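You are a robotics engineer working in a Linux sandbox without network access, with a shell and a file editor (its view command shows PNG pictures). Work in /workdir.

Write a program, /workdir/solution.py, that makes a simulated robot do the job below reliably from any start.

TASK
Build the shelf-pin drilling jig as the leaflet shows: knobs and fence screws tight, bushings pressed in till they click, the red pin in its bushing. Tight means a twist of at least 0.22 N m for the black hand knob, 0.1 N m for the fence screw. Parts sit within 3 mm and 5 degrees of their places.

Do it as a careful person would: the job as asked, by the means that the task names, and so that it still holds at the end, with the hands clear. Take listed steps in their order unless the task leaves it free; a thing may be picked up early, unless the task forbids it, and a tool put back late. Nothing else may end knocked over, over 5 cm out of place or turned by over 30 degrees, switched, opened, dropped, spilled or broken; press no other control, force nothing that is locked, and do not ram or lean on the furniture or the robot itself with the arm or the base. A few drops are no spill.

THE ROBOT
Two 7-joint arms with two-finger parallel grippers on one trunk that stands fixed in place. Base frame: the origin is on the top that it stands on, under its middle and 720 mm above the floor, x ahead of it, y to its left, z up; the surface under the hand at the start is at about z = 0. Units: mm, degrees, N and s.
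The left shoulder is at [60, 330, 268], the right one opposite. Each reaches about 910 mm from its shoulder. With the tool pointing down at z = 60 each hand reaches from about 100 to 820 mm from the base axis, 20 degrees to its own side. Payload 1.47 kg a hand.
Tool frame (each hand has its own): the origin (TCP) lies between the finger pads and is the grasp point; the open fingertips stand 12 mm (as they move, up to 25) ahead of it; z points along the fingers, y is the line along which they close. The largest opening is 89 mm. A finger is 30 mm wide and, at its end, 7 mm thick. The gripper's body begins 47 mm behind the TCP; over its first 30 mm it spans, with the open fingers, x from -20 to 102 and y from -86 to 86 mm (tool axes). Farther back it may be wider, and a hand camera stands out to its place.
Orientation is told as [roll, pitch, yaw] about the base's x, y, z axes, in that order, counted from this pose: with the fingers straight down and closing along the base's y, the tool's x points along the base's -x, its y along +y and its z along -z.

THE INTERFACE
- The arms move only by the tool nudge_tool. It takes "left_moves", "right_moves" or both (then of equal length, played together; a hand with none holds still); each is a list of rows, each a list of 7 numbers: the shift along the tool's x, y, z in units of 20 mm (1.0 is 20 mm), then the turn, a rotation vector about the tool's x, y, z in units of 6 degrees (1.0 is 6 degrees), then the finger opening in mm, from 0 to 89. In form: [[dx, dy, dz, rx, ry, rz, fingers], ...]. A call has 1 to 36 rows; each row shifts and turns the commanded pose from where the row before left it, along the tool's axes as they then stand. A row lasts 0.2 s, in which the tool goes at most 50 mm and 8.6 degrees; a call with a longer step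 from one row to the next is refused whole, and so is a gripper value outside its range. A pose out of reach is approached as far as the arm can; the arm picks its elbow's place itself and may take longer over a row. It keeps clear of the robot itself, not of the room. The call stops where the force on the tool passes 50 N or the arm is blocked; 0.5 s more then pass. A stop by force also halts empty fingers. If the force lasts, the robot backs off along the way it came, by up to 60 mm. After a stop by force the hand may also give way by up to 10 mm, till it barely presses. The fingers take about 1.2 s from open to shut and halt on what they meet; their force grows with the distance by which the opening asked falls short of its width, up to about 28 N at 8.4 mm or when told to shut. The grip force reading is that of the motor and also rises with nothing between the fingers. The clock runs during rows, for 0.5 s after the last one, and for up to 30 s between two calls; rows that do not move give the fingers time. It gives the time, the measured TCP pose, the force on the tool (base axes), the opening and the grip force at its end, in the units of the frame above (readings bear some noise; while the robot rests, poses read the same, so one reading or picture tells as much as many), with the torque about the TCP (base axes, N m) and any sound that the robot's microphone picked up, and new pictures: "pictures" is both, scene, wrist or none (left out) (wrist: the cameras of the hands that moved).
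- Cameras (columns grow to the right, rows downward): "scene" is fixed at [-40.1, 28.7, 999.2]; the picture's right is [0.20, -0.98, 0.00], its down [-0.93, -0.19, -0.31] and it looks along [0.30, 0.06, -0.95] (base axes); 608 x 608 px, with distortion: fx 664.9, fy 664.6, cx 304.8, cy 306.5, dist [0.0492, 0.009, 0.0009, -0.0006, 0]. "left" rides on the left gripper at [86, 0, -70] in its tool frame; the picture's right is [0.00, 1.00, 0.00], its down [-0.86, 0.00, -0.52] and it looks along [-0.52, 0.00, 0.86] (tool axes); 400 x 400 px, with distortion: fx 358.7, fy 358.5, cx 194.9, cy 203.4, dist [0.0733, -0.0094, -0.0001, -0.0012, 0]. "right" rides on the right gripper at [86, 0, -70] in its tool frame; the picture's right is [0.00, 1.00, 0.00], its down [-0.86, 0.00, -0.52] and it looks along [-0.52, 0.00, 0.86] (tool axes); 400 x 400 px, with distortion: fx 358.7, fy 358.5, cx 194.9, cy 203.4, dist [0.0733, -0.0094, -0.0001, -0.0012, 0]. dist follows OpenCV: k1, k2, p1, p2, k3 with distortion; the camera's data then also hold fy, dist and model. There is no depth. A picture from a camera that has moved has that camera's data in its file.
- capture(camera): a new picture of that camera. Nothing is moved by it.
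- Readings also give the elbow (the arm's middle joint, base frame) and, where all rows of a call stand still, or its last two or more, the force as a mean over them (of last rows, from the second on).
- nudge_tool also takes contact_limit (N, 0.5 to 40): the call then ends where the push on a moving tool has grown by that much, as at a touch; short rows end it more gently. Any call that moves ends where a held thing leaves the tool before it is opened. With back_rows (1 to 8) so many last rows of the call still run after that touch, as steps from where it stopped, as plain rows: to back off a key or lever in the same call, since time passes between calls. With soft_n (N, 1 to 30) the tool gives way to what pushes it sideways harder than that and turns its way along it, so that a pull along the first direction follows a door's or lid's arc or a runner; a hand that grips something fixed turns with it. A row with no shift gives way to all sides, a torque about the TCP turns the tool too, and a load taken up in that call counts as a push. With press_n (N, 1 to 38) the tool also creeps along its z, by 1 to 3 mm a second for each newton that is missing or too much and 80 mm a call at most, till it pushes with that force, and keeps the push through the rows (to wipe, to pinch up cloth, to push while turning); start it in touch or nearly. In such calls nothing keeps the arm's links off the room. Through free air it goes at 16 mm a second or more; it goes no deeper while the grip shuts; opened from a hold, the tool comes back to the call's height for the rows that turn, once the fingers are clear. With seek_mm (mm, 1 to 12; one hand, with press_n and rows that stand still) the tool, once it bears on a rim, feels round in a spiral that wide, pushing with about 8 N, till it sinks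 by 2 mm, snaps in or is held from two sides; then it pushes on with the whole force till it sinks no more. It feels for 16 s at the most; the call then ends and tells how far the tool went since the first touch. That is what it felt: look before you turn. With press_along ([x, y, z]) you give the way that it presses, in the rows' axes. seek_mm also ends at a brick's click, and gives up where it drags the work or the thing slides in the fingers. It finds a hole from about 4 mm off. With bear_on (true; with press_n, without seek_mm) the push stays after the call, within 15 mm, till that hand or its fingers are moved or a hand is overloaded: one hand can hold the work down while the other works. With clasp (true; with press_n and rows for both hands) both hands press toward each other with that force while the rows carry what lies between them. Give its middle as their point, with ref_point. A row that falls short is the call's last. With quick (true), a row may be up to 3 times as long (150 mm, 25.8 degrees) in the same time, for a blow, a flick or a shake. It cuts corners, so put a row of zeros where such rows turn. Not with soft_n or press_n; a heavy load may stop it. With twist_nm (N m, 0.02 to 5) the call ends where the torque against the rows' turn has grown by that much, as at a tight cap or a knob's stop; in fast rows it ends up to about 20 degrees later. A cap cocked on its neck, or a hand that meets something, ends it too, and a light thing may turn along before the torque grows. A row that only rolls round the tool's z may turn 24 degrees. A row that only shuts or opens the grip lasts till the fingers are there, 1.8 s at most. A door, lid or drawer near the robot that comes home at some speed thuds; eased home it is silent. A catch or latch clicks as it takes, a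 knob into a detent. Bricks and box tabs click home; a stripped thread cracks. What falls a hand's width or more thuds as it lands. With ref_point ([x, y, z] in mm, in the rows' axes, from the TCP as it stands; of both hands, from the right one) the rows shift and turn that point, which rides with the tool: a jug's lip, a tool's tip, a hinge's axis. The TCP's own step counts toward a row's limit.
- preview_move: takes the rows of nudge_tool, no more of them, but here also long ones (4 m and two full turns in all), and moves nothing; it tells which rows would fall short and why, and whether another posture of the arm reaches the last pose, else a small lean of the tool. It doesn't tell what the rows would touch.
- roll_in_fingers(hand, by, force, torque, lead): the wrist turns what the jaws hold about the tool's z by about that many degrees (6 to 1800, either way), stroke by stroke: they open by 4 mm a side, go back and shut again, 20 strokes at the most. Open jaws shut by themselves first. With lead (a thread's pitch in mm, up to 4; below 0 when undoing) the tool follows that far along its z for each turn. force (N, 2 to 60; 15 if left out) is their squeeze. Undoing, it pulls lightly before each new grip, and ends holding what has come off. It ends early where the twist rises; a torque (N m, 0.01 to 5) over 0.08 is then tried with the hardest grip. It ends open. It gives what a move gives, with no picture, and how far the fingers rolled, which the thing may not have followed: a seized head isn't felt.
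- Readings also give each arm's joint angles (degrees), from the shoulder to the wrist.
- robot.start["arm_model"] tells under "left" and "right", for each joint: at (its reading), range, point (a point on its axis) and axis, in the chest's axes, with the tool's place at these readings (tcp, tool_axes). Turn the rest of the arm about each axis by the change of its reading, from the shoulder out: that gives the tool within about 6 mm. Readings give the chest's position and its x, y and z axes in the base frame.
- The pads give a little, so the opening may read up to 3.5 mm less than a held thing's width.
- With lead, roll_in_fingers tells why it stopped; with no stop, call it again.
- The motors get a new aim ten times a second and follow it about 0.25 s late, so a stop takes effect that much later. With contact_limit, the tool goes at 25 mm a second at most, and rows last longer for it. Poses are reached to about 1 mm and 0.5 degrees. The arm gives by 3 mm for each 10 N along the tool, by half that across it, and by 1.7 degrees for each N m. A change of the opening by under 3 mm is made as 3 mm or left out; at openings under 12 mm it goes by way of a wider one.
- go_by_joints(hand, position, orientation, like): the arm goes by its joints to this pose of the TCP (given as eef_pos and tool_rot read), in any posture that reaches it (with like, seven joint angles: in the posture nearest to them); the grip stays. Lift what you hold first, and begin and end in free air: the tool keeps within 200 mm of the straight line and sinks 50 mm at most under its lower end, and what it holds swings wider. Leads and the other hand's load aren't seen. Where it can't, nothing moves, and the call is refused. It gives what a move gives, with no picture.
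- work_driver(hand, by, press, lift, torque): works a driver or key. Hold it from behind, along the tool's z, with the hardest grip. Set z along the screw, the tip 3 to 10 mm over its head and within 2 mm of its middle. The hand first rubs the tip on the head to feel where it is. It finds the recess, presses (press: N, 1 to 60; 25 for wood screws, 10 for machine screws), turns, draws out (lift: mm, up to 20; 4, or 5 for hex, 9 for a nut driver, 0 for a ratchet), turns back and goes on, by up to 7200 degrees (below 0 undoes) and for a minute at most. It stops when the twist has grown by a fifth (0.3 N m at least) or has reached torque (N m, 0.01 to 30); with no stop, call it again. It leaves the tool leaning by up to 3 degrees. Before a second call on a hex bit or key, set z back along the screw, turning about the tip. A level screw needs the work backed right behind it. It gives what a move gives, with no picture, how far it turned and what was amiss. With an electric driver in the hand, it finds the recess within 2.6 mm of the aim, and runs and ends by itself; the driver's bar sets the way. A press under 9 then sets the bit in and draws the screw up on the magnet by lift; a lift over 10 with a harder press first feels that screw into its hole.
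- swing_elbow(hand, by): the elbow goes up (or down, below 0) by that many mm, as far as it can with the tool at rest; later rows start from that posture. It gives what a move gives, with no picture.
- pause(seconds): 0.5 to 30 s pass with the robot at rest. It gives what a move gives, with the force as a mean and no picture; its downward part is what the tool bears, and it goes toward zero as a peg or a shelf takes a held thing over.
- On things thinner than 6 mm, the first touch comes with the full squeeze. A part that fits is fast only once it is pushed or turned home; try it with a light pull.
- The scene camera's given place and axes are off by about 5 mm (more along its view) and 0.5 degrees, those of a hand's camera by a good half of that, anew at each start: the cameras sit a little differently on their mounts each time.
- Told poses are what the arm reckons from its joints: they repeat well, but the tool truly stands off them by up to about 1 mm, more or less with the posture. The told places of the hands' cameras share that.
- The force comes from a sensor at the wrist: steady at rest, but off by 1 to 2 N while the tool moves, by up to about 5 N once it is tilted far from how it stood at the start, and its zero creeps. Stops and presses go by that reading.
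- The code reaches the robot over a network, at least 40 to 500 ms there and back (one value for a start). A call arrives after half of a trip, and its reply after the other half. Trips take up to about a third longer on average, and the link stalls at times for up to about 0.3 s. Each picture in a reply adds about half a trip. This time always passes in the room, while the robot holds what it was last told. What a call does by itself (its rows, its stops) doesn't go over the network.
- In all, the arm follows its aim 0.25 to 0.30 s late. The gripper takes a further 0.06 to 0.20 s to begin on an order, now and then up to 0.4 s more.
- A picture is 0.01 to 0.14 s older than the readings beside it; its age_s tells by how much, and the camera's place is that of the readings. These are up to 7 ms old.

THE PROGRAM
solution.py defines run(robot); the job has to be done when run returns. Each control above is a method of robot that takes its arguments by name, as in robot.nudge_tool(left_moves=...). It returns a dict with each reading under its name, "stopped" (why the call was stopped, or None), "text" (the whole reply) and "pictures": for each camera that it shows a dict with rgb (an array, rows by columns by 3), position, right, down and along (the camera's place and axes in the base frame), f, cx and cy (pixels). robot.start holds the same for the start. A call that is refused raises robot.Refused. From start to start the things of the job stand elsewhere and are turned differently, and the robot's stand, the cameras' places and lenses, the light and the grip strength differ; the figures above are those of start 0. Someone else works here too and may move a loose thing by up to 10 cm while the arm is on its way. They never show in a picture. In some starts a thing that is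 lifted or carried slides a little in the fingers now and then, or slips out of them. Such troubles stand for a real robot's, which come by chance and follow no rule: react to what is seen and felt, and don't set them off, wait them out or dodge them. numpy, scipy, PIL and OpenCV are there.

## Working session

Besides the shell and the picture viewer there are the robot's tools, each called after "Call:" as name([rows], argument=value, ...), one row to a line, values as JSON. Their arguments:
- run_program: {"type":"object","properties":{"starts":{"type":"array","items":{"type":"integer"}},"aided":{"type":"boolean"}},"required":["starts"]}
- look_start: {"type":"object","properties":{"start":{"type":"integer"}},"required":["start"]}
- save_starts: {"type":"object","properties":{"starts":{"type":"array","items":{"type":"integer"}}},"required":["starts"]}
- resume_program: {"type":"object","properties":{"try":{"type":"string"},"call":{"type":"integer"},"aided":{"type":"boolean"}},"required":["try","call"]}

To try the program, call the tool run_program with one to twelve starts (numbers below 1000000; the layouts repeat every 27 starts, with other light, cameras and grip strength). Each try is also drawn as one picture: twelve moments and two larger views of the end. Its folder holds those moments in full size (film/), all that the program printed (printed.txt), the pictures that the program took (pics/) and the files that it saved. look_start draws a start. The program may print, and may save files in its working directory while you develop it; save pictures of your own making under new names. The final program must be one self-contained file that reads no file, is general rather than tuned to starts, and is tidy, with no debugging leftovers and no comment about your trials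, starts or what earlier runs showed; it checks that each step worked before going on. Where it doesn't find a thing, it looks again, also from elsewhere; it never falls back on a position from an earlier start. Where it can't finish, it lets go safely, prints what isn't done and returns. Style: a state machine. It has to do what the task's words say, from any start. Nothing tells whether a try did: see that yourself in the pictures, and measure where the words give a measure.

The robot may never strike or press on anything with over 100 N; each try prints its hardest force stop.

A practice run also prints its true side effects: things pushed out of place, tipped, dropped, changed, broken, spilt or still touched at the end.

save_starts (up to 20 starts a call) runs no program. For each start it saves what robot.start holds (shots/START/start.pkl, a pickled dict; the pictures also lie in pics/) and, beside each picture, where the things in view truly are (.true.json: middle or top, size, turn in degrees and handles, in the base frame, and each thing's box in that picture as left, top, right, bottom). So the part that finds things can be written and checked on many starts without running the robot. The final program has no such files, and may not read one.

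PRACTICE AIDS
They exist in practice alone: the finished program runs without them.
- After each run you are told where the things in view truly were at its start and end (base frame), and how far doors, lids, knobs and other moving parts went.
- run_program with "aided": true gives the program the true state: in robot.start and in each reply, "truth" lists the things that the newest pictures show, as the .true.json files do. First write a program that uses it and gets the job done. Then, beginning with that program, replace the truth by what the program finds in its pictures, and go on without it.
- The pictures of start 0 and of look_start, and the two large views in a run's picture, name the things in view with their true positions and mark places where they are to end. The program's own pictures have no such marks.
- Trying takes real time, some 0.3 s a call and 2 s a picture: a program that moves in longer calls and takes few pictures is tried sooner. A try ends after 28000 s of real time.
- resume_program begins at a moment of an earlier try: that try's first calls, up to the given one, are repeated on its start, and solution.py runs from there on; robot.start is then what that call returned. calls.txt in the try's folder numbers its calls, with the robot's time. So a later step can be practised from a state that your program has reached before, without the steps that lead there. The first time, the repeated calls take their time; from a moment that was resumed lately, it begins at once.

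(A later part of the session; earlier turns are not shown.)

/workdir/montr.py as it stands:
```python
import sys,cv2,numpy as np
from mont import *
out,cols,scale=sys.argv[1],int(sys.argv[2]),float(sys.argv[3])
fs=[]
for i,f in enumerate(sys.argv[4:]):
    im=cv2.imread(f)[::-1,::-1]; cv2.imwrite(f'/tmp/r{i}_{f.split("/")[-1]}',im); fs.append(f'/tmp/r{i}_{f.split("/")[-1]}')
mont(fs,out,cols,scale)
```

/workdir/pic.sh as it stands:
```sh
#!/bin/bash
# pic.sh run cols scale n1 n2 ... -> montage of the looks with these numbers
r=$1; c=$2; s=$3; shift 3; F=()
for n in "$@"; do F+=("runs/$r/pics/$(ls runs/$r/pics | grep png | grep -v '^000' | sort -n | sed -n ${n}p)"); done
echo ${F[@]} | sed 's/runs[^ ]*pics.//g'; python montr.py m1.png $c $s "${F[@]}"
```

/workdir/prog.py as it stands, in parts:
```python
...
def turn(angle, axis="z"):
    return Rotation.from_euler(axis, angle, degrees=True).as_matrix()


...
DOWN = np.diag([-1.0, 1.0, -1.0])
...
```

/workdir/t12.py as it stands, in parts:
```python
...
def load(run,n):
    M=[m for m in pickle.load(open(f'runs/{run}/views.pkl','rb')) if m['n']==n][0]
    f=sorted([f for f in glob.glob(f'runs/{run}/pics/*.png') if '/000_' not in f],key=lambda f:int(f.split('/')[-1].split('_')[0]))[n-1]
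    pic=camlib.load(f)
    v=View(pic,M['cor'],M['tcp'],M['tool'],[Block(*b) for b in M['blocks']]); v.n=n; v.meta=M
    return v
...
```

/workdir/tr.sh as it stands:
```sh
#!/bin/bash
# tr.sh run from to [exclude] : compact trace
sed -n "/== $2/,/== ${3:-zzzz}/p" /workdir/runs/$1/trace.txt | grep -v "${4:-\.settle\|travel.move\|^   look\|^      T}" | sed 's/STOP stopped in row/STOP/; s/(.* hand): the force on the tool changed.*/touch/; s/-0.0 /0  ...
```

Call:
run_program(starts=[81,83,87,88,91,93], aided=true)

```text
start 81: the program ran to its end; ended at 1513 s after 739 calls; force stops 1, the hardest at 50 N; side effects: none; picture: runs/033_start81/film.png
truly, at the start (base frame, mm): jig base middle [270.0, 60.0, 37.0], turned -90.0 degrees; guide bar middle [373.0, 77.0, 9.0], turned -91.0 degrees; jig fence middle [446.0, 43.0, 10.0], turned -82.0 degrees; jig spacer middle [382.0, 282.0, 10.0], turned -81.0 degrees; fender washer middle [254.0, -165.0, 29.0], turned -90.0 degrees; jig spacer middle [350.0, 346.0, 10.0], turned -115.0 degrees; fender washer middle [254.0, -225.0, 29.0], turned -77.0 degrees; index pin middle [306.0, -245.0, 26.0], turned -90.0 degrees; drill bushing middle [254.0, 365.0, 21.0], turned -90.0 degrees; drill bushing middle [254.0, 315.0, 21.0], turned -90.0 degrees; drill bushing middle [254.0, 265.0, 21.0], turned -90.0 degrees; drill bushing middle [306.0, 365.0, 21.0], turned -90.0 degrees; drill bushing middle [306.0, 315.0, 21.0], turned -90.0 degrees; drill bushing middle [306.0, 265.0, 21.0], turned -90.0 degrees; black hand knob middle [444.0, 220.0, 11.0], turned -88.0 degrees; fence screw middle [306.0, -145.0, 21.0], turned -90.0 degrees
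truly, at the end (base frame, mm): jig base middle [268.0, 61.0, 37.0], turned -90.0 degrees; guide bar middle [246.0, 60.0, 47.0], turned -90.0 degrees; jig fence middle [293.0, 61.0, 24.0], turned -90.0 degrees; jig spacer middle [245.0, 186.0, 28.0], turned -81.0 degrees; fender washer middle [245.0, 185.0, 57.0], turned -72.0 degrees; fender washer middle [246.0, -65.0, 57.0], turned -45.0 degrees; index pin middle [245.0, 140.0, 59.0], turned -91.0 degrees; drill bushing middle [246.0, 12.0, 53.0], turned -89.0 degrees; drill bushing middle [246.0, 44.0, 53.0], turned -90.0 degrees; drill bushing middle [246.0, 76.0, 53.0], turned -90.0 degrees; drill bushing middle [246.0, -20.0, 53.0], turned -89.0 degrees; drill bushing middle [245.0, 108.0, 53.0], turned -89.0 degrees; drill bushing middle [245.0, 140.0, 53.0], turned -90.0 degrees; black hand knob middle [245.0, 186.0, 69.0], turned -127.0 degrees; fence screw middle [293.0, -9.0, 21.0], turned -163.0 degrees; black hand knob middle [246.0, -64.0, 69.0], turned -98.0 degrees
start knob 1: the knob is not where it was
set screw 2: the screw is not where it was
set screw 2: the screw is not where it was
The jig is built.
calls 739 t 1512.9 cpu 73

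start 83: the program ran to its end; ended at 1463 s after 762 calls; force stops 1, the hardest at 50 N; side effects: none; picture: runs/033_start83/film.png
truly, at the start (base frame, mm): jig base middle [270.0, 60.0, 37.0], turned -90.0 degrees; guide bar middle [371.0, 55.0, 9.0], turned -89.0 degrees; jig fence middle [445.0, 31.0, 10.0], turned -96.0 degrees; jig spacer middle [373.0, 258.0, 10.0], turned -86.0 degrees; fender washer middle [257.0, -184.0, 19.0], turned -92.0 degrees; jig spacer middle [503.0, 317.0, 10.0], turned -93.0 degrees; fender washer middle [254.0, -225.0, 29.0], turned -90.0 degrees; index pin middle [306.0, -245.0, 26.0], turned -90.0 degrees; drill bushing middle [254.0, 365.0, 21.0], turned -90.0 degrees; drill bushing middle [254.0, 315.0, 21.0], turned -90.0 degrees; drill bushing middle [254.0, 265.0, 21.0], turned -90.0 degrees; drill bushing middle [306.0, 365.0, 21.0], turned -90.0 degrees; drill bushing middle [306.0, 315.0, 21.0], turned -90.0 degrees; drill bushing middle [306.0, 265.0, 21.0], turned -90.0 degrees; black hand knob middle [451.0, 220.0, 11.0], turned -89.0 degrees; fence screw middle [306.0, -145.0, 21.0], turned -90.0 degrees
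truly, at the end (base frame, mm): jig base middle [268.0, 63.0, 37.0], turned -95.0 degrees; guide bar middle [246.0, 64.0, 47.0], turned -95.0 degrees; jig fence middle [293.0, 61.0, 24.0], turned -95.0 degrees; fender washer middle [235.0, -60.0, 57.0], turned -78.0 degrees; index pin middle [252.0, 144.0, 59.0], turned -96.0 degrees; drill bushing middle [242.0, 16.0, 53.0], turned -92.0 degrees; drill bushing middle [244.0, 48.0, 53.0], turned -95.0 degrees; drill bushing middle [249.0, 112.0, 53.0], turned -95.0 degrees; drill bushing middle [239.0, -15.0, 53.0], turned -93.0 degrees; drill bushing middle [247.0, 80.0, 53.0], turned -96.0 degrees; drill bushing middle [252.0, 144.0, 53.0], turned -96.0 degrees; black hand knob middle [236.0, -59.0, 69.0], turned -134.0 degrees; fence screw middle [298.0, 131.0, 21.0], turned -169.0 degrees; black hand knob middle [255.0, 190.0, 69.0], turned -106.0 degrees; fence screw middle [287.0, -9.0, 21.0], turned -169.0 degrees; pressure bar middle [283.0, 520.0, 15.0], turned -90.0 degrees
fit fence 1: the left hand did not get to its place
The jig is built.
calls 762 t 1463.1 cpu 41

start 87: the program ran to its end; ended at 1514 s after 779 calls; force stops 7, the hardest at 65 N; side effects: sj tool power is still touched; picture: runs/033_start87/film.png
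truly, at the start (base frame, mm): jig base middle [270.0, 60.0, 37.0], turned -90.0 degrees; guide bar middle [381.0, 76.0, 9.0], turned -96.0 degrees; jig fence middle [456.0, 13.0, 10.0], turned -92.0 degrees; jig spacer middle [451.0, 160.0, 10.0], turned -73.0 degrees; fender washer middle [254.0, -165.0, 29.0], turned -90.0 degrees; jig spacer middle [366.0, 383.0, 10.0], turned -69.0 degrees; fender washer middle [251.0, -244.0, 19.0], turned -89.0 degrees; index pin middle [306.0, -245.0, 26.0], turned -90.0 degrees; drill bushing middle [254.0, 315.0, 21.0], turned -90.0 degrees; drill bushing middle [254.0, 265.0, 21.0], turned -90.0 degrees; drill bushing middle [306.0, 365.0, 21.0], turned -90.0 degrees; drill bushing middle [306.0, 315.0, 21.0], turned -90.0 degrees; drill bushing middle [306.0, 265.0, 21.0], turned -90.0 degrees; black hand knob middle [414.0, 274.0, 11.0], turned -90.0 degrees; fence screw middle [306.0, -145.0, 21.0], turned -90.0 degrees; black hand knob middle [473.0, 344.0, 11.0], turned -82.0 degrees
truly, at the end (base frame, mm): jig base middle [264.0, 72.0, 37.0], turned -91.0 degrees; guide bar middle [242.0, 72.0, 47.0], turned -91.0 degrees; jig fence middle [289.0, 71.0, 24.0], turned -91.0 degrees; index pin middle [243.0, 152.0, 59.0], turned -92.0 degrees; drill bushing middle [242.0, 56.0, 53.0], turned -91.0 degrees; drill bushing middle [240.0, -8.0, 53.0], turned -92.0 degrees; drill bushing middle [242.0, 88.0, 53.0], turned -92.0 degrees; drill bushing middle [241.0, 24.0, 53.0], turned -91.0 degrees; drill bushing middle [243.0, 120.0, 53.0], turned -92.0 degrees; drill bushing middle [243.0, 152.0, 53.0], turned -92.0 degrees; black hand knob middle [245.0, 198.0, 69.0], turned -134.0 degrees; fence screw middle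 [288.0, 1.0, 27.0], turned -91.0 degrees; black hand knob middle [239.0, -52.0, 69.0], turned -119.0 degrees; fence screw middle [291.0, 141.0, 27.0], turned -91.0 degrees; orange electric screwdriver middle [401.0, -204.0, 161.0], turned -90.0 degrees; orange electric screwdriver direction bar middle [398.0, -203.0, 111.0], slid to 5.0 (shut -5.0, open 5.0)
truly, parts that move: orange electric screwdriver direction bar slides from -5 (shut) to 5 (open) mm: 5 at the start, 5 to 5 on the way, 5 at the end
press in bushing 1: the left hand did not get to its place
press in bushing 1: the right hand did not get to its place
press in bushing 3: the left hand did not get to its place
press in bushing 3: the right hand did not get to its place
drive screw 1: the right hand was stopped on its way
drive screw 1: the right hand was stopped on its way
drive screw 1: the right hand was stopped on its way
drive screw 1: the right hand was stopped on its way
drive screw 1: the right hand was stopped on its way
give up: the right hand was stopped on its way
Not done: "drive screw 1" and all that follows it.
calls 779 t 1513.7 cpu 93

start 88: the program ran to its end; ended at 1959 s after 1111 calls; force stops 0; side effects: none; picture: runs/033_start88/film.png
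truly, at the start (base frame, mm): jig base middle [270.0, 60.0, 37.0], turned -90.0 degrees; guide bar middle [374.0, 84.0, 9.0], turned -91.0 degrees; jig fence middle [436.0, 5.0, 10.0], turned -81.0 degrees; jig spacer middle [461.0, 176.0, 10.0], turned -96.0 degrees; fender washer middle [254.0, -165.0, 29.0], turned -90.0 degrees; jig spacer middle [371.0, 365.0, 10.0], turned -106.0 degrees; fender washer middle [250.0, -205.0, 19.0], turned -90.0 degrees; index pin middle [306.0, -245.0, 26.0], turned -90.0 degrees; drill bushing middle [254.0, 365.0, 21.0], turned -90.0 degrees; drill bushing middle [254.0, 315.0, 21.0], turned -90.0 degrees; drill bushing middle [254.0, 265.0, 21.0], turned -90.0 degrees; drill bushing middle [306.0, 365.0, 21.0], turned -90.0 degrees; drill bushing middle [306.0, 315.0, 21.0], turned -90.0 degrees; drill bushing middle [306.0, 265.0, 21.0], turned -90.0 degrees; black hand knob middle [375.0, 290.0, 11.0], turned -122.0 degrees; fence screw middle [306.0, -145.0, 21.0], turned -90.0 degrees
truly, at the end (base frame, mm): jig base middle [276.0, 63.0, 37.0], turned -91.0 degrees; guide bar middle [254.0, 63.0, 47.0], turned -90.0 degrees; jig fence middle [301.0, 63.0, 24.0], turned -90.0 degrees; index pin middle [254.0, 143.0, 59.0], turned -90.0 degrees; drill bushing middle [254.0, 47.0, 53.0], turned -91.0 degrees; drill bushing middle [253.0, 15.0, 53.0], turned -90.0 degrees; drill bushing middle [254.0, 143.0, 53.0], turned -89.0 degrees; drill bushing middle [253.0, -17.0, 53.0], turned -91.0 degrees; drill bushing middle [254.0, 79.0, 53.0], turned -91.0 degrees; drill bushing middle [254.0, 111.0, 53.0], turned -91.0 degrees; black hand knob middle [255.0, 189.0, 69.0], turned -166.0 degrees; fence screw middle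 [301.0, 133.0, 21.0], turned -163.0 degrees; black hand knob middle [252.0, -62.0, 69.0], turned -128.0 degrees; fence screw middle [300.0, -7.0, 21.0], turned -164.0 degrees; pressure bar middle [283.0, 520.0, 15.0], turned -90.0 degrees; maple strip middle [280.0, 570.0, 16.0], turned -91.0 degrees
fit washer 2: the washer is not where it was
put the driver back: the driver does not go in
put the driver back: the driver does not go in
put the driver back: the driver does not go in
put the driver back: the driver does not go in
put the driver back: the driver does not go in
Not done: "put the driver back" and all that follows it.
calls 1111 t 1958.8 cpu 49

start 91: the program ran to its end; ended at 1618 s after 789 calls; force stops 0; side effects: none; picture: runs/033_start91/film.png
truly, at the start (base frame, mm): jig base middle [270.0, 60.0, 37.0], turned -90.0 degrees; guide bar middle [365.0, 46.0, 9.0], turned -90.0 degrees; jig fence middle [426.0, 55.0, 10.0], turned -87.0 degrees; jig spacer middle [373.0, 293.0, 10.0], turned -114.0 degrees; fender washer middle [254.0, -165.0, 29.0], turned -90.0 degrees; jig spacer middle [348.0, 356.0, 10.0], turned -70.0 degrees; fender washer middle [252.0, -208.0, 24.0], turned -99.0 degrees; index pin middle [306.0, -245.0, 26.0], turned -90.0 degrees; drill bushing middle [254.0, 365.0, 21.0], turned -90.0 degrees; drill bushing middle [254.0, 315.0, 21.0], turned -90.0 degrees; drill bushing middle [254.0, 265.0, 21.0], turned -90.0 degrees; drill bushing middle [306.0, 365.0, 21.0], turned -90.0 degrees; drill bushing middle [306.0, 315.0, 21.0], turned -90.0 degrees; drill bushing middle [306.0, 265.0, 21.0], turned -90.0 degrees; black hand knob middle [430.0, 193.0, 11.0], turned -115.0 degrees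; fence screw middle [306.0, -145.0, 21.0], turned -90.0 degrees
truly, at the end (base frame, mm): jig base middle [270.0, 56.0, 37.0], turned -92.0 degrees; guide bar middle [248.0, 57.0, 47.0], turned -92.0 degrees; jig fence middle [426.0, 55.0, 10.0], turned -87.0 degrees; fender washer middle [245.0, -68.0, 57.0], turned -77.0 degrees; jig spacer middle [253.0, 182.0, 28.0], turned 14.0 degrees; fender washer middle [252.0, 182.0, 57.0], turned -47.0 degrees; index pin middle [306.0, -245.0, 26.0], turned -90.0 degrees; drill bushing middle [246.0, -23.0, 53.0], turned -72.0 degrees; drill bushing middle [249.0, 73.0, 53.0], turned -100.0 degrees; drill bushing middle [247.0, 9.0, 53.0], turned -92.0 degrees; drill bushing middle [248.0, 41.0, 53.0], turned -92.0 degrees; drill bushing middle [250.0, 105.0, 53.0], turned -92.0 degrees; black hand knob middle [252.0, 183.0, 69.0], turned -156.0 degrees; fence screw middle [306.0, -145.0, 21.0], turned -90.0 degrees; black hand knob middle [244.0, -67.0, 69.0], turned -143.0 degrees; fence screw middle [306.0, -195.0, 21.0], turned -90.0 degrees
fit spacer 2: the spacer has slipped from the fingers
fit washer 2: the fingers missed the leaning washer
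press in bushing 3: the left hand did not get to its place
press in bushing 3: the right hand did not get to its place
press in bushing 4: the bushing has slipped from the fingers
press in bushing 6: no bushing is in sight
press in bushing 6: no bushing is in sight
press in bushing 6: no bushing is in sight
press in bushing 6: the right hand did not get to its place
press in bushing 6: no bushing is in sight
Not done: "press in bushing 6" and all that follows it.
calls 789 t 1618.3 cpu 244

start 93: the program ran to its end; ended at 756 s after 338 calls; force stops 0; side effects: none; picture: runs/033_start93/film.png
truly, at the start (base frame, mm): jig base middle [270.0, 60.0, 37.0], turned -90.0 degrees; guide bar middle [367.0, 69.0, 9.0], turned -89.0 degrees; jig fence middle [429.0, 81.0, 10.0], turned -85.0 degrees; jig spacer middle [355.0, 252.0, 10.0], turned -80.0 degrees; fender washer middle [254.0, -180.0, 25.0], turned -86.0 degrees; jig spacer middle [371.0, 389.0, 10.0], turned -104.0 degrees; fender washer middle [254.0, -225.0, 29.0], turned -90.0 degrees; index pin middle [306.0, -245.0, 26.0], turned -90.0 degrees; drill bushing middle [254.0, 365.0, 21.0], turned -90.0 degrees; drill bushing middle [254.0, 315.0, 21.0], turned -90.0 degrees; drill bushing middle [254.0, 265.0, 21.0], turned -90.0 degrees; drill bushing middle [306.0, 365.0, 21.0], turned -90.0 degrees; drill bushing middle [306.0, 315.0, 21.0], turned -90.0 degrees; drill bushing middle [306.0, 265.0, 21.0], turned -90.0 degrees; black hand knob middle [431.0, 265.0, 11.0], turned -76.0 degrees; fence screw middle [306.0, -145.0, 21.0], turned -90.0 degrees
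truly, at the end (base frame, mm): jig base middle [270.0, 60.0, 37.0], turned -90.0 degrees; guide bar middle [248.0, 59.0, 47.0], turned -90.0 degrees; jig fence middle [433.0, 81.0, 10.0], turned -87.0 degrees; fender washer middle [254.0, -180.0, 25.0], turned -86.0 degrees; fender washer middle [248.0, -65.0, 57.0], turned -71.0 degrees; index pin middle [306.0, -245.0, 26.0], turned -90.0 degrees; drill bushing middle [254.0, 365.0, 21.0], turned -90.0 degrees; drill bushing middle [254.0, 315.0, 21.0], turned -90.0 degrees; drill bushing middle [254.0, 265.0, 21.0], turned -90.0 degrees; drill bushing middle [306.0, 365.0, 21.0], turned -90.0 degrees; drill bushing middle [306.0, 315.0, 21.0], turned -90.0 degrees; drill bushing middle [306.0, 265.0, 21.0], turned -90.0 degrees; black hand knob middle [431.0, 265.0, 11.0], turned -76.0 degrees; fence screw middle [306.0, -145.0, 21.0], turned -90.0 degrees; black hand knob middle [430.0, 367.0, 11.0], turned -94.0 degrees; fence screw middle [306.0, -195.0, 21.0], turned -90.0 degrees
fit guide bar 1: the fingers do not get round the guide bar
fit guide bar 1: the fingers do not get round the guide bar
fit guide bar 1: the fingers do not get round the guide bar
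fit washer 2: the washer is not where it was
fit washer 2: the washer is not where it was
fit washer 2: the washer is not where it was
fit washer 2: the washer is not where it was
fit washer 2: the washer is not where it was
Not done: "fit washer 2" and all that follows it.
calls 338 t 756.2 cpu 157
```

```bash
cd /workdir; for r in 83 87 91; do echo "--- $r"; grep -B3 'did not get' runs/033_start$r/trace.txt | grep -v '^      T\|look' | cut -c1-170; done | head -70
```

```text
--- 83
      X {'the left tool went since the first touch': [-4.8, 8.0, -0.6]}
#655 1214 l let_go.grip [296.8 61.0 45.3] [-0.1 -0.3 -95.1] F[0.0 0.2 0.2] Tz-0.01 w 29.2 J[-44 96 20]  
#656 1215 l let_go.slide [297.9 66.3 62.2] [0.0 0.2 -95.1] F[-0.1 0.6 -0.1] Tz-0.01 w 29.2 J[-28 79 23]  
!! fit fence 1 OutOfReach('the left hand did not get to its place')
--- 87
   find bushing [60, 61] [254.6 365.4 0.0 33.0] 0.97*1.00
#426 798 l settle.move [254.1 365.4 68.1] [-0.1 0.1 -90.2] F[0.1 0.4 0.4] Tz-0.01 w 28.8 J[-24 23 23]  
#427 801 l take.slide [254.0 365.4 67.0] [0.0 0.0 -90.2] F[0.1 0.1 0.2] Tz0.00 w 28.8 J[-24 23 24]  
!! press in bushing 1 OutOfReach('the left hand did not get to its place')
--
   find driver [68, 69] [401.7 -198.6 2.5 226.0] 1.00*1.00
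== press in bushing 1 call 447 t 835.0
#448 849 r travel.move [252.6 293.0 318.0] [0.2 -0.1 -89.9] F[-0.1 0.3 -0.1] Tz0.02 w 28.4 J[65 41 -35]  
!! press in bushing 1 OutOfReach('the right hand did not get to its place')
--
   find bushing [84, 85] [254.6 365.4 0.0 33.0] 1.00*0.99
#525 1001 l settle.move [253.9 365.0 67.9] [0.0 0.0 -89.8] F[-0.3 0.2 0.6] Tz0.00 w 28.8 J[-24 23 24]  
#526 1003 l take.slide [254.1 364.9 68.1] [0.0 0.0 -89.8] F[-0.4 0.1 0.5] Tz0.00 w 28.8 J[-24 23 24]  
!! press in bushing 3 OutOfReach('the left hand did not get to its place')
--
== press in bushing 3 call 546 t 1038.2
#547 1054 r travel.move [298.9 -540.9 320.7] [-0.1 0.1 -90.0] F[0.1 0.5 -0.7] Tz0.04 w 29.3 J[-22 -15 -8]  
#548 1059 r travel.move [256.6 291.7 318.6] [0.2 0.0 -90.0] F[-0.2 0.3 -0.7] Tz0.03 w 29.3 J[-98 123 48]  
!! press in bushing 3 OutOfReach('the right hand did not get to its place')
--- 91
#563 1045 l take.settle [255.5 364.6 67.9] [0.1 0.2 -89.8] F[0.3 -0.1 -0.3] Tz-0.02 w 28.7 J[-24 23 23]  
#564 1046 l take.settle [254.1 365.3 67.8] [0.1 0.2 -89.8] F[0.6 -0.3 -0.6] Tz-0.01 w 28.7 J[-24 23 23]  
#565 1048 l take.slide [254.0 365.1 66.7] [0.1 0.2 -89.8] F[0.3 -0.5 -0.8] Tz-0.02 w 28.7 J[-24 23 23]  
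!! press in bushing 3 OutOfReach('the left hand did not get to its place')
--
   find driver [96, 97] [404.6 -200.6 -1.4 226.0] 0.52*1.00
== press in bushing 3 call 585 t 1083.2
#586 1098 r travel.move [264.1 288.7 319.5] [0.0 0.0 -90.1] F[-0.3 -0.2 0.5] Tz0.00 w 29.0 J[64 37 -31]  
!! press in bushing 3 OutOfReach('the right hand did not get to its place')
--
   find driver [147, 148] [401.2 -197.5 0.1 226.0] 0.69*1.00
== press in bushing 6 call 768 t 1529.1
#769 1550 r travel.move [174.1 311.1 319.9] [-0.1 -0.2 -169.9] F[0.1 -0.5 0.9] Tz0.03 w 28.7 J[72 37 -30]  
!! press in bushing 6 OutOfReach('the right hand did not get to its place')
```

```bash
cd /workdir; W=190 ./tr.sh 033_start87 "take the driver" "zzz" '\.settle\|^   look\|^      T' | head -30
```

```text
== take the driver call 763 t 1486.0
#764 1491 r travel.move [298.3 -539.9 321.1] y-90.1 Tz0.03 w 68.4 J[-32 -7 -4]  
#765 1494 r travel.move [400.3 -197.5 337.1] y-87.4 Tz0.05 w 68.4 J[-19 32 14]  
#767 1495 r travel.move [399.8 -198.4 300.8] y-87.4 Tz0.05 w 68.4 J[-18 32 14]  
   find driver [131, 132] [401.7 -199.3 0 226.0] 0.57*1.00
#769 1497 r settle.move [400.7 -199.7 254.8] y-89.8 Tz0.04 w 68.4 J[-19 35 16]  
#770 1503 r take.slide [400.2 -199.4 201.6] y-89.8 Tz0.04 w 68.4 J[-19 37 16]  
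#771 1505 r take.grip [401.4 -199.3 202.5] y-89.8 F[2.5 0.6 0.5] Tz0.06 w 42.5 J[-19 37 16]  
#772 1507 r take.slide [400.8 -201.0 203.9] [0.8 0.5 -89.8] F[4.7 0.3 -2.3] Tz0.05 w 42.0 J[-19 37 17]  STOP 8 (right hand): the force on the tool passed its limit at 54 N (the readings are 
   fit take_driver [133] [406.82 -201.17 0.00 70.00] d [4.36 -2.21 0.00] 0.61
== drive screw 1 call 773 t 1507.4
#774 1509 r travel.move [400.4 -201.9 205.2] [1.0 0.8 -89.9] F[4.9 0.4 -0.3] Tz0.05 w 42.0 J[-19 36 17]  STOP 3 (right hand): the force on the tool passed its limit at 52 N (the readings are
!! drive screw 1 Trouble('the right hand was stopped on its way')
== drive screw 1 call 774 t 1508.6
#775 1510 r travel.move [400.2 -202.0 206.0] [0.9 0.7 -89.9] F[5.3 0.6 -1.8] Tz0.05 w 42.0 J[-18 36 17]  STOP 3 (right hand): the force on the tool passed its limit at 65 N (the readings are
!! drive screw 1 Trouble('the right hand was stopped on its way')
== drive screw 1 call 775 t 1509.6
#776 1511 r travel.move [399.9 -202.2 206.3] [1.1 0.7 -89.8] F[6.1 0.4 -2.0] Tz0.05 w 42.0 J[-18 35 17]  STOP 2 (right hand): the force on the tool passed its limit at 54 N (the readings are
!! drive screw 1 Trouble('the right hand was stopped on its way')
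== drive screw 1 call 776 t 1510.7
#777 1512 r travel.move [399.8 -202.4 206.7] [1.3 0.8 -89.8] F[6.1 0.8 -1.6] Tz0.05 w 42.0 J[-18 35 17]  STOP 2 (right hand): the force on the tool passed its limit at 56 N (the readings are
!! drive screw 1 Trouble('the right hand was stopped on its way')
== drive screw 1 call 777 t 1511.7
#778 1513 r travel.move [399.9 -202.5 207.1] [1.1 0.8 -89.7] F[5.0 0.7 -1.5] Tz0.05 w 42.0 J[-17 34 16]  STOP 2 (right hand): the force on the tool passed its limit at 56 N (the readings are
!! drive screw 1 Trouble('the right hand was stopped on its way')
#779 1514 r travel.move [399.8 -202.5 207.4] [1.1 0.7 -89.5] F[5.5 1.1 -2.2] Tz0.05 w 42.0 J[-17 34 16]  STOP 3 (right hand): the force on the tool passed its limit at 57 N (the readings are
```

```bash
cd /workdir; ls runs/033_start87 | head -20; grep -n "take.slide \[25[345]\.. 36" runs/033_start*/trace.txt | cut -c10-150; echo; W=120 ./tr.sh 033_start83 "fit fence 1" "set screw 1" '\.settle\|^   look\|^      T\|fit\|find' | cut -d' ' -f1,3-9,11- | head -24; tail -5 runs/033_start87/calls.txt | cut -c1-200
```

```text
calls.txt
film
film.png
pics
printed.txt
solution.py
states.pkl
trace.txt
views.pkl
start81/trace.txt:672:#437 877 l take.slide [254.1 364.9 51.9] [0.0 -0.1 -90.0] F[-0.6 -0.4 0.5] Tz0.00 w 28.7 J[12 -37 -38]  
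start81/trace.txt:674:#439 880 l take.slide [254.0 364.8 77.0] [0.1 0.0 -90.0] F[-1.0 0.1 0.3] Tz0.00 w 17.8 J[12 -34 -34]  
start83/trace.txt:675:#496 905 l take.slide [254.3 365.4 51.4] [0.1 0.2 -90.1] F[0.0 0.0 0.4] Tz0.00 w 28.9 J[10 -34 -35]  
start83/trace.txt:677:#498 909 l take.slide [253.9 365.3 76.8] [0.1 0.2 -90.1] F[0.1 0.0 0.2] Tz-0.01 w 17.9 J[11 -32 -32]  
start87/trace.txt:578:#427 801 l take.slide [254.0 365.4 67.0] [0.0 0.0 -90.2] F[0.1 0.1 0.2] Tz0.00 w 28.8 J[-24 23 24]  
start87/trace.txt:883:#526 1003 l take.slide [254.1 364.9 68.1] [0.0 0.0 -89.8] F[-0.4 0.1 0.5] Tz0.00 w 28.8 J[-24 23 24]  
start87/trace.txt:1115:#575 1121 l take.slide [254.3 365.6 51.4] [0.2 -0.1 -89.9] F[-0.3 0.1 0.5] Tz0.00 w 28.8 J[30 -64 -62]  
start87/trace.txt:1117:#577 1125 l take.slide [253.9 365.3 77.2] [0.0 -0.1 -90.1] F[-0.3 0.1 0.2] Tz0.00 w 18.0 J[30 -57 -55]  
start88/trace.txt:845:#565 1038 l take.slide [254.6 365.2 52.0] [-0.1 0.0 -90.0] F[-0.6 0.0 -0.1] Tz-0.01 w 28.9 J[20 -49 -49]  
start88/trace.txt:847:#567 1042 l take.slide [254.4 365.1 77.3] [0.0 0.0 -90.0] F[-0.5 -0.4 -0.7] Tz-0.02 w 17.9 J[20 -44 -44]  
start91/trace.txt:848:#565 1048 l take.slide [254.0 365.1 66.7] [0.1 0.2 -89.8] F[0.3 -0.5 -0.8] Tz-0.02 w 28.7 J[-24 23 23]  
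start91/trace.txt:1121:#637 1218 l take.slide [253.8 365.6 51.7] [0.0 0.1 -89.9] F[0.5 -0.5 -0.4] Tz-0.01 w 28.7 J[11 -36 -37]  
start91/trace.txt:1123:#639 1222 l take.slide [253.9 365.4 76.0] [0.0 0.0 -89.9] F[0.3 -0.6 -1.2] Tz-0.01 w 18.2 J[11 -33 -33]  

#632 r travel.move [301.9 -539.2 320.6] y-90.0 F[-1.0 -0.1] w 26.8 J[-1 -29 -17]  
#633 l travel.move [301.5 54.4 159.6] y-93.7 w J[-30 70 49]  
#635 l travel.move [299.1 540.7 319.4] y-90.2 w J[-40 -1 -0]  
#636 l travel.move [444.6 32.3 160.3] y-95.8 w J[-24 65 -19]  
#638 l travel.move [444.6 31.6 94.8] y-95.9 w J[-17 58 -29]  
#640 l settle.move [445.1 30.6 55.3] y-95.9 w J[-12 51 -34]  
#644 l take.slide [445.0 30.4 32.5] y-95.9 w J[-10 49 -38]  
#645 l take.grip [445.0 30.3 32.6] y-95.9 Tz0.04 20.0 J[-10 49 -38]  
#646 l take.slide [444.9 30.3 58.1] y-95.9 w J[-12 52 -34]  
#647 l travel.move [301.4 53.8 160.7] y-93.9 w J[-13 59 29]  
#649 l settle.move [301.1 53.5 60.6] y-93.4 w J[-37 88 20]  
#653 l insert.slide [301.7 53.2 48.9] y-93.7 w J[-48 100 21]  STOP 17 touch
#654 l insert.seek [296.7 61.0 45.4] y-95.1 F[-6.5 12.3] Tz0.17 w 20.0 J[-44 96 20]  
     X {'the left went since the first touch': [-4.8, 8.0, -0.6]}
#655 l let_go.grip [296.8 61.0 45.3] y-95.1 w J[-44 96 20]  
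#656 l let_go.slide [297.9 66.3 62.2] y-95.1 w J[-28 79 23]  
#657 l free_hands.grip [298.9 66.3 63.0] y-95.1 F[2.5 -0.5] w 38.7 J[-28 79 23]  
#658 l free_hands.slide [297.6 65.6 160.4] y-95.1 w J[-11 56 30]  
#659 l travel.move [299.6 540.6 319.2] y-89.8 w J[-23 -14 -8]  
#660 l travel.move [329.4 180.1 320.7] y-90.3 w J[-9 27 17]  
#662 l travel.move [276.2 439.0 318.8] y-90.3 w J[-19 -5 -4]  
#664 l travel.move [326.1 518.7 320.0] y-89.8 w J[-20 -12 -6]  
#666 l travel.move [376.0 438.3 319.7] y-89.8 w J[-16 -3 -1]  
#668 l travel.move [376.0 228.1 319.3] y-90.2 w J[-6 18 9]  
775 1509.6 s nudge_tool
776 1510.7 s nudge_tool
777 1511.7 s nudge_tool
778 1512.7 s nudge_tool
779 1513.7 s nudge_tool
```

Call:
save_starts(starts=[81,83,87,88,91,93])

```text
shots/81: start.pkl, pics/000_scene.true.json, pics/000_right.true.json, pics/000_left.true.json
shots/83: start.pkl, pics/000_scene.true.json, pics/000_right.true.json, pics/000_left.true.json
shots/87: start.pkl, pics/000_scene.true.json, pics/000_right.true.json, pics/000_left.true.json
shots/88: start.pkl, pics/000_scene.true.json, pics/000_right.true.json, pics/000_left.true.json
shots/91: start.pkl, pics/000_scene.true.json, pics/000_right.true.json, pics/000_left.true.json
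shots/93: start.pkl, pics/000_scene.true.json, pics/000_right.true.json, pics/000_left.true.json
```

```bash
cd /workdir; cat > kin.py <<'EOF'
import pickle,numpy as np
from scipy.spatial.transform import Rotation as R
from scipy.optimize import least_squares
from prog import turn,DOWN
def model(start,side):
    S=pickle.load(open(f'shots/{start}/start.pkl','rb')); return S['arm_model'][side],np.array(S['chest position']),S
def fk(M,c,q):
    J=M['joints']; Rm=np.eye(3); t=np.zeros(3); pts=[]
    for j,a in zip(J,q):
        p=np.array(j['point']); pts.append(Rm@p+t+c); r=R.from_rotvec(np.radians(a-j['at'])*np.array(j['axis'])).as_matrix()
        t=Rm@(p-r@p)+t; Rm=Rm@r
    return Rm@np.array(M['tcp'])+t+c,Rm@np.array(M['tool_axes']).T,np.array(pts)
def ik(M,c,p,yaw,q0,fix={}):
    def f(q):
        P,A,_=fk(M,c,q); return np.r_[P-p,R.from_matrix(A@(turn(yaw)@DOWN).T).as_rotvec()*200,[(q[k]-v)*0.3 for k,v in fix.items()]]
    r=least_squares(f,q0); return r.x,np.linalg.norm(r.fun[:6])
if __name__=='__main__':
    for s in (81,87): print(model(s,'left')[1])
    M,c,S=model(87,'left'); print(M); 
    for p,j in (((254,365.4,67),(-24,23,24)),((254,365,51.9),(12,-37,-38)),((254,365,77),(12,-34,-34)),((254,365.6,51.4),(30,-64,-62)),((296.8,61,45.3),(-44,96,20)),((297.9,66.3,62.2),(-28,79,23)),((445,30.4,32.5),(-10,49,-38))):
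        q,e=ik(M,c,p,-90,[j[0],-10,j[1],140,j[2],60,80],{0:j[0],2:j[1],4:j[2]}); P=fk(M,c,q)[2]; print(p,np.round(q),round(e,1),'elbow',np.round(P[3]),'wrist',np.round(P[5]))
EOF
python kin.py
```

```text
[ 2.00e-01 -1.00e-01  2.68e+02]
[-1.00e-01  0.00e+00  2.68e+02]
{'at': [-55.66, -19.47, 29.57, 112.94, 9.52, 84.25, 151.51], 'range': [[-175.0, 175.0], [-116.0, 118.0], [-175.0, 175.0], [-3.0, 181.0], [-175.0, 175.0], [-95.0, 178.0], [-175.0, 175.0]], 'point': [[60.0, 330.0, 0.0], [60.0, 330.0, 0.0], [4.9, 249.3, 276.3], [50.6, 270.3, 291.5], [363.0, 425.2, 333.1], [363.0, 425.2, 333.1], [429.7, 461.5, 236.1]], 'axis': [[0.0, 0.0, -1.0], [-0.8258, 0.564, 0.0], [0.188, 0.2753, -0.9428], [-0.4558, 0.8748, 0.1645], [-0.8745, -0.4745, 0.1005], [-0.477, 0.8789, 0.0], [0.0002, 0.0001, 1.0]], 'slides': [False, False, False, False, False, False, False], 'tcp': [429.7, 461.4, 86.3], 'tool_axes': [[-1.0, 0.0001, 0.0002], [0.0001, 1.0, -0.0001], [-0.0002, -0.0001, -1.0]]}Traceback (most recent call last):
  File "/workdir/kin.py", line 21, in <module>
    q,e=ik(M,c,p,-90,[j[0],-10,j[1],140,j[2],60,80],{0:j[0],2:j[1],4:j[2]}); P=fk(M,c,q)[2]; print(p,np.round(q),round(e,1),'elbow',np.round(P[3]),'wrist',np.round(P[5]))
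        ~~^^^^^^^^^^^^^^^^^^^^^^^^^^^^^^^^^^^^^^^^^^^^^^^^^^^^^^^^^^^^^^^^^
  File "/workdir/kin.py", line 16, in ik
    r=least_squares(f,q0); return r.x,np.linalg.norm(r.fun[:6])
    return func(*args, **kwargs)
    vector_fun = VectorFunction(
        fun_wrapped,
    ...<6 lines>...
        workers=workers
    )
    self._update_fun()
    ~~~~~~~~~~~~~~~~^^
    self.f = self.fun_wrapped(xp_copy(self.x))
             ~~~~~~~~~~~~~~~~^^^^^^^^^^^^^^^^^
    return np.atleast_1d(self.fun(x))
                         ~~~~~~~~^^^
    return self.f(x, *self.args, **self.kwargs)
           ~~~~~~^^^^^^^^^^^^^^^^^^^^^^^^^^^^^^
  File "/workdir/kin.py", line 15, in f
    P,A,_=fk(M,c,q); return np.r_[P-p,R.from_matrix(A@(turn(yaw)@DOWN).T).as_rotvec()*200,[(q[k]-v)*0.3 for k,v in fix.items()]]
          ~~^^^^^^^
  File "/workdir/kin.py", line 8, in fk
    J=M['joints']; Rm=np.eye(3); t=np.zeros(3); pts=[]
      ~^^^^^^^^^^
KeyError: 'joints'
```

```bash
cd /workdir; sed -i "s/J=M\['joints'\];/J=[dict(at=a,point=p,axis=x) for a,p,x in zip(M['at'],M['point'],M['axis'])];/; s/print(M); //" kin.py; python kin.py
```

```text
[ 2.00e-01 -1.00e-01  2.68e+02]
[-1.00e-01  0.00e+00  2.68e+02]
(254, 365.4, 67) [-24. -46.  23. 181.  24.  45.  65.] 0.0 elbow [-92. 239. 507.] wrist [185. 333. 314.]
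(254, 365, 51.9) [ 12. -43. -37. 181. -38.  42. 103.] 0.0 elbow [-100.  396.  510.] wrist [180. 382. 299.]
(254, 365, 77) [ 12. -52. -34. 180. -34.  52. 102.] 0.0 elbow [-132.  401.  484.] wrist [180. 380. 324.]
(254, 365.6, 51.4) [ 31. -59. -63. 178. -62.  60. 119.] 0.0 elbow [-121.  492.  441.] wrist [187. 402. 298.]
(296.8, 61, 45.3) [-45. -10.  96. 151.  20.  29. 124.] 0.1 elbow [ 57. 254. 556.] wrist [234. 103. 292.]
(297.9, 66.3, 62.2) [-28. -13.  79. 151.  23.  33. 121.] 0.0 elbow [ 36. 259. 556.] wrist [233. 105. 309.]
(445, 30.4, 32.5) [-10.  33.  49. 122. -38.  41. 154.] 0.0 elbow [251. 324. 496.] wrist [412.  99. 279.]
```

```bash
cd /workdir; W=175 ./tr.sh 033_start88 "take the driver" "zzz" '\.settle\|^   look\|^      T [^o]\|^      X' | sed 's/ J\[[^]]*\]//' | head -42; grep -h "T orange electric screwdriver \[" runs/033_start8[1378]/trace.txt | awk '{print}' | head -24 | cut -c36- | paste - - - -
```

```text
== take the driver call 734 t 1355.5
#735 1360 r travel.move [301.7 -540.0 319.8] y-90.0 w 67.6  
#736 1363 r travel.move [401.4 -198.2 336.7] y-89.7 w 67.6  
#738 1364 r travel.move [402.3 -198.2 301.2] y-89.7 w 67.6  
   find driver [113, 114] [404.2 -199.5 -4.3 226.0] 0.60*1.00
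#740 1366 r settle.move [402.9 -199.9 255.5] y-94.2 w 67.6  
#741 1372 r take.slide [403.5 -199.9 201.9] y-94.1 w 67.6  
#742 1374 r take.grip [403.7 -199.9 202.2] y-94.1 w 43.9  
#743 1380 r take.slide [403.4 -200.2 292.3] y-94.2 F[-0.2 0.9 -3.8] w 43.7  
   fit take_driver [115] [407.30 -201.71 0.00 70.00] d [2.77 -2.06 0.00] 0.56
== drive screw 1 call 744 t 1379.7
#745 1383 r travel.move [302.9 134.7 301.1] y-90.3 F[-0.3 0.6 -4.1] w 43.7  
   fit sight_jig [116] [278.09 64.43 0.17 18.00] d [0.65 0.27 0.18] 0.91
   fit sight_jig [116] [278.21 64.43 0.07 18.00] d [0.13 0.00 -0.10] 0.99
#747 1385 r settle.move [302.7 137.8 253.0] y-90.3 F[0 0.9 -3.7] w 43.7  
#751 1391 r drive_screw.slide [302.7 137.5 240.3] y-90.3 F[-0.1 1.0 -2.9] w 43.7  STOP 15 touch
#752 1392 r drive_screw.slide [302.9 137.3 247.0] y-90.3 F[-0.2 1.0 -3.9] w 43.7  
#753 1419 r run.drive_screw [304.4 137.6 231.2] [-0.3 1.4 -88.8] F[0 1.3 -6.3] Tz0.05 w 42.1 click STOP the twist has grown
time_s: 1419.0
left_eef_pos: [299.8, 539.4, 321.1]
left_tool_rot: [-0.1, 0.1, -90.1]
left_contact_force: [-0.7, 0.0, -0.6]
left_wrist_torque: [0.01, -0.09, 0.0]
left_gripper_width: 29.1
left_finger_fo ... chest axes: [[1.0, 0.0, -0.0001], [0.0, 1.0, 0.0], [0.0001, 0.0, 1.0]]
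heard: click
turned: 0.0
stopped: the twist has grown
#754 1421 r drive_screw.slide [304.2 137.7 251.5] [-0.3 1.3 -88.8] F[-0.1 1.2 -4.1] w 42.1  
== drive screw 2 call 754 t 1420.8
#755 1423 r travel.move [302.1 -4.8 301.3] y-90.0 F[-0.1 1.2 -4.0] w 42.1  
   fit sight_jig [117] [278.27 63.75 0.09 18.00] d [0.06 -0.68 0.02] 0.96
   fit sight_jig [117] [278.43 63.61 0.05 18.00] d [0.16 -0.14 -0.04] 1.00
#757 1425 r settle.move [302.3 -3.4 252.8] y-90.0 F[-0.1 1.0 -3.9] w 42.1  
#761 1431 r drive_screw.slide [302.9 -4.1 238.8] y-90.0 F[-0.1 0.2 -3.2] w 42.1  STOP 18 touch
#762 1432 r drive_screw.slide [302.7 -3.2 244.6] y-90.0 F[-0.3 0.9 -4.0] w 42.1  
#763 1507 r run.drive_screw [296.2 -11.4 232.8] [0.9 2.1 -90.0] F[-0.1 0.8 -4.0] w 42.1  STOP the bit has found no recess
time_s: 1506.9
left_eef_pos: [299.8, 539.3, 321.2]
left_tool_rot: [-0.1, 0.1, -90.1]
left_contact_force: [-0.5, -0.1, -0.6]
left_wrist_torque: [0.03, -0.08, 0.0]
```

```bash
cd /workdir; cat dbg.py | head -30; grep -h "T orange electric screwdriver \[" runs/033_start8[1378]/trace.txt | head; grep -h "find driver\|fit take_driver" runs/03[013]_*/trace.txt | cut -c1-90 | paste - - | head -40; ./pic.sh 033_start88 3 1.3 113 114 115; cp m1.png m2.png; ./pic.sh 033_start87 3 1.3 131 132 133; python -c "
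import cv2,numpy as np
cv2.imwrite('m1.png',np.vstack([cv2.imread('m2.png'),cv2.imread('m1.png')]))"
```

```text
from prog import *
import cv2
def overlay(v,outlines,pose,half=32,scale=4,centre=None):
    o=np.array([pose[0],pose[1],pose[3]]); u0,v0=v.pixels(o[None] if centre is None else np.array([centre])); u0,v0=float(u0[0]),float(v0[0])
    M=np.array([[-scale,0,scale*(u0+half)],[0,-scale,scale*(v0+half)]],float)
    im=cv2.warpAffine(np.ascontiguousarray(v.picture['rgb']),M,(int(2*half*scale),)*2,flags=cv2.INTER_CUBIC)
    for P,N,mix,drop in outlines:
        P=o+P@turn(pose[2]).T; N=N@turn(pose[2]).T; f=((v.eye-P)*N).sum(1)>0; P[f,2]-=drop; k=np.isfinite(P[:,2]); P,N=P[k],N[k]; k=v.sees(P); P,N=P[k],N[k]
        if not len(P): continue
        t=edge_offsets(v,np.array(mix,float),P,N,1.0)
        for (a,b),tt in zip(np.c_[v.pixels(P)],t):
            q=M@[a,b,1]; cv2.circle(im,(int(q[0]*16),int(q[1]*16)),16,(0,255,0) if abs(tt)<0.5 else (255,0,255),-1,cv2.LINE_AA,4)
    return im
   find driver [36, 37] [358.8 -246.1 25.3 226.0] 0.80*1.00	   fit take_driver [38] [356.50 -251.75 0.00 70.00] d [-2.13 -4.62 0.00] 0.72
   find driver [18, 19] [400.2 -199.3 -0.7 226.0] 0.95*1.00	   find driver [96, 97] [400.0 -199.1 1.4 226.0] 1.00*1.00
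   find driver [18, 19] [400.8 -198.5 -0.9 226.0] 0.60*1.00	   find driver [45, 46] [400.7 -198.3 2.4 226.0] 0.95*1.00
   find driver [54, 55] [400.2 -198.6 -0.3 226.0] 0.95*1.00	   find driver [126, 127] [403.4 -197.8 3.5 226.0] 0.68*1.00
   find driver [135, 136] [400.4 -197.8 1.7 226.0] 1.00*1.00	   find driver [142, 143] [402.6 -198.5 0.2 226.0] 0.66*1.00
   find driver [18, 19] [401.2 -198.7 -0.2 226.0] 0.95*1.00	   find driver [84, 85] [400.8 -198.7 3.1 226.0] 1.00*1.00
   find driver [18, 19] [401.6 -198.6 -0.0 226.0] 0.95*1.00	   find driver [70, 71] [401.5 -198.3 -1.8 226.0] 0.90*1.00
   find driver [106, 107] [404.7 -199.2 0.1 226.0] 0.95*1.00	   find driver [117, 118] [403.9 -199.1 2.9 226.0] 0.88*1.00
   find driver [163, 164] [401.3 -199.5 -0.4 226.0] 0.63*1.00	   fit take_driver [165] [405.21 -201.33 0.00 70.00] d [3.25 -1.83 0.00] 0.56
   find driver [19, 20] [401.5 -199.8 -0.0 226.0] 0.90*1.00	   find driver [50, 51] [401.4 -200.0 2.0 226.0] 1.00*1.00
   find driver [104, 105] [401.1 -200.3 -0.2 226.0] 0.95*1.00 [399.2 -162.5 2.4 226.0] 0.4	   find driver [114, 115] [402.7 -199.8 -0.4 226.0] 0.88*1.00
   find driver [119, 120] [402.6 -200.7 -1.5 226.0] 0.58*1.00	   fit take_driver [121] [404.34 -202.96 0.00 70.00] d [1.74 -2.26 0.00] 0.00
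   find driver [19, 20] [401.3 -200.0 -0.4 226.0] 0.95*1.00	   find driver [101, 102] [401.0 -199.6 0.6 226.0] 1.00*1.00
   find driver [110, 111] [401.7 -200.6 -1.7 226.0] 0.63*1.00	   fit take_driver [112] [406.58 -202.32 0.00 70.00] d [4.05 -1.82 0.00] 0.78
   find driver [19, 20] [402.0 -199.1 -0.1 226.0] 0.95*1.00	   find driver [68, 69] [401.7 -198.6 2.5 226.0] 1.00*1.00
   find driver [76, 77] [401.5 -199.1 -0.2 226.0] 0.95*1.00	   find driver [92, 93] [403.8 -198.5 4.9 226.0] 0.67*1.00
   find driver [100, 101] [401.6 -198.3 2.7 226.0] 1.00*1.00	   find driver [131, 132] [401.7 -199.3 -0.0 226.0] 0.57*1.00
   fit take_driver [133] [406.82 -201.17 0.00 70.00] d [4.36 -2.21 0.00] 0.61	   find driver [19, 20] [403.0 -198.5 -0.6 226.0] 0.95*1.00
   find driver [48, 49] [403.1 -198.6 0.1 226.0] 0.95*1.00	   find driver [113, 114] [404.2 -199.5 -4.3 226.0] 0.60*1.00
   fit take_driver [115] [407.30 -201.71 0.00 70.00] d [2.77 -2.06 0.00] 0.56	   find driver [19, 20] [401.3 -197.5 -2.0 226.0] 0.85*1.00 [363.1 -45.0 -12.3 226.0] 0.50
   find driver [33, 34] [400.9 -197.0 -0.9 226.0] 0.70*1.00	   find driver [56, 57] [401.1 -197.5 2.2 226.0] 0.90*1.00
   find driver [96, 97] [404.6 -200.6 -1.4 226.0] 0.52*1.00	   find driver [104, 105] [401.0 -197.0 -0.5 226.0] 0.75*1.00
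   find driver [117, 118] [401.4 -197.0 -0.4 226.0] 0.59*1.00	   find driver [131, 132] [401.8 -199.2 -5.3 226.0] 0.55*1.00
   find driver [139, 140] [400.7 -200.6 0.0 226.0] 0.85*1.00	   find driver [147, 148] [401.2 -197.5 0.1 226.0] 0.69*1.00
   find driver [155, 156] [401.3 -200.6 -0.5 226.0] 0.80*1.00	   find driver [19, 20] [400.9 -198.5 -2.1 226.0] 0.95*1.00
   find driver [38, 39] [400.3 -198.0 -2.7 226.0] 0.95*1.00	   find driver [49, 50] [401.4 -198.9 -0.9 226.0] 0.90*1.00
   find driver [60, 61] [402.8 -198.0 2.3 226.0] 0.73*1.00	   find driver [79, 80] [400.2 -198.9 2.6 226.0] 1.00*1.00
   find driver [89, 90] [402.2 -198.9 1.7 226.0] 0.69*1.00	   find driver [99, 100] [401.5 -198.4 -6.0 226.0] 0.75*1.00
   find driver [109, 110] [400.2 -198.7 0.4 226.0] 1.00*1.00	
796_right.png 798_right.png 803_right.png
827_right.png 829_right.png 834_right.png
```

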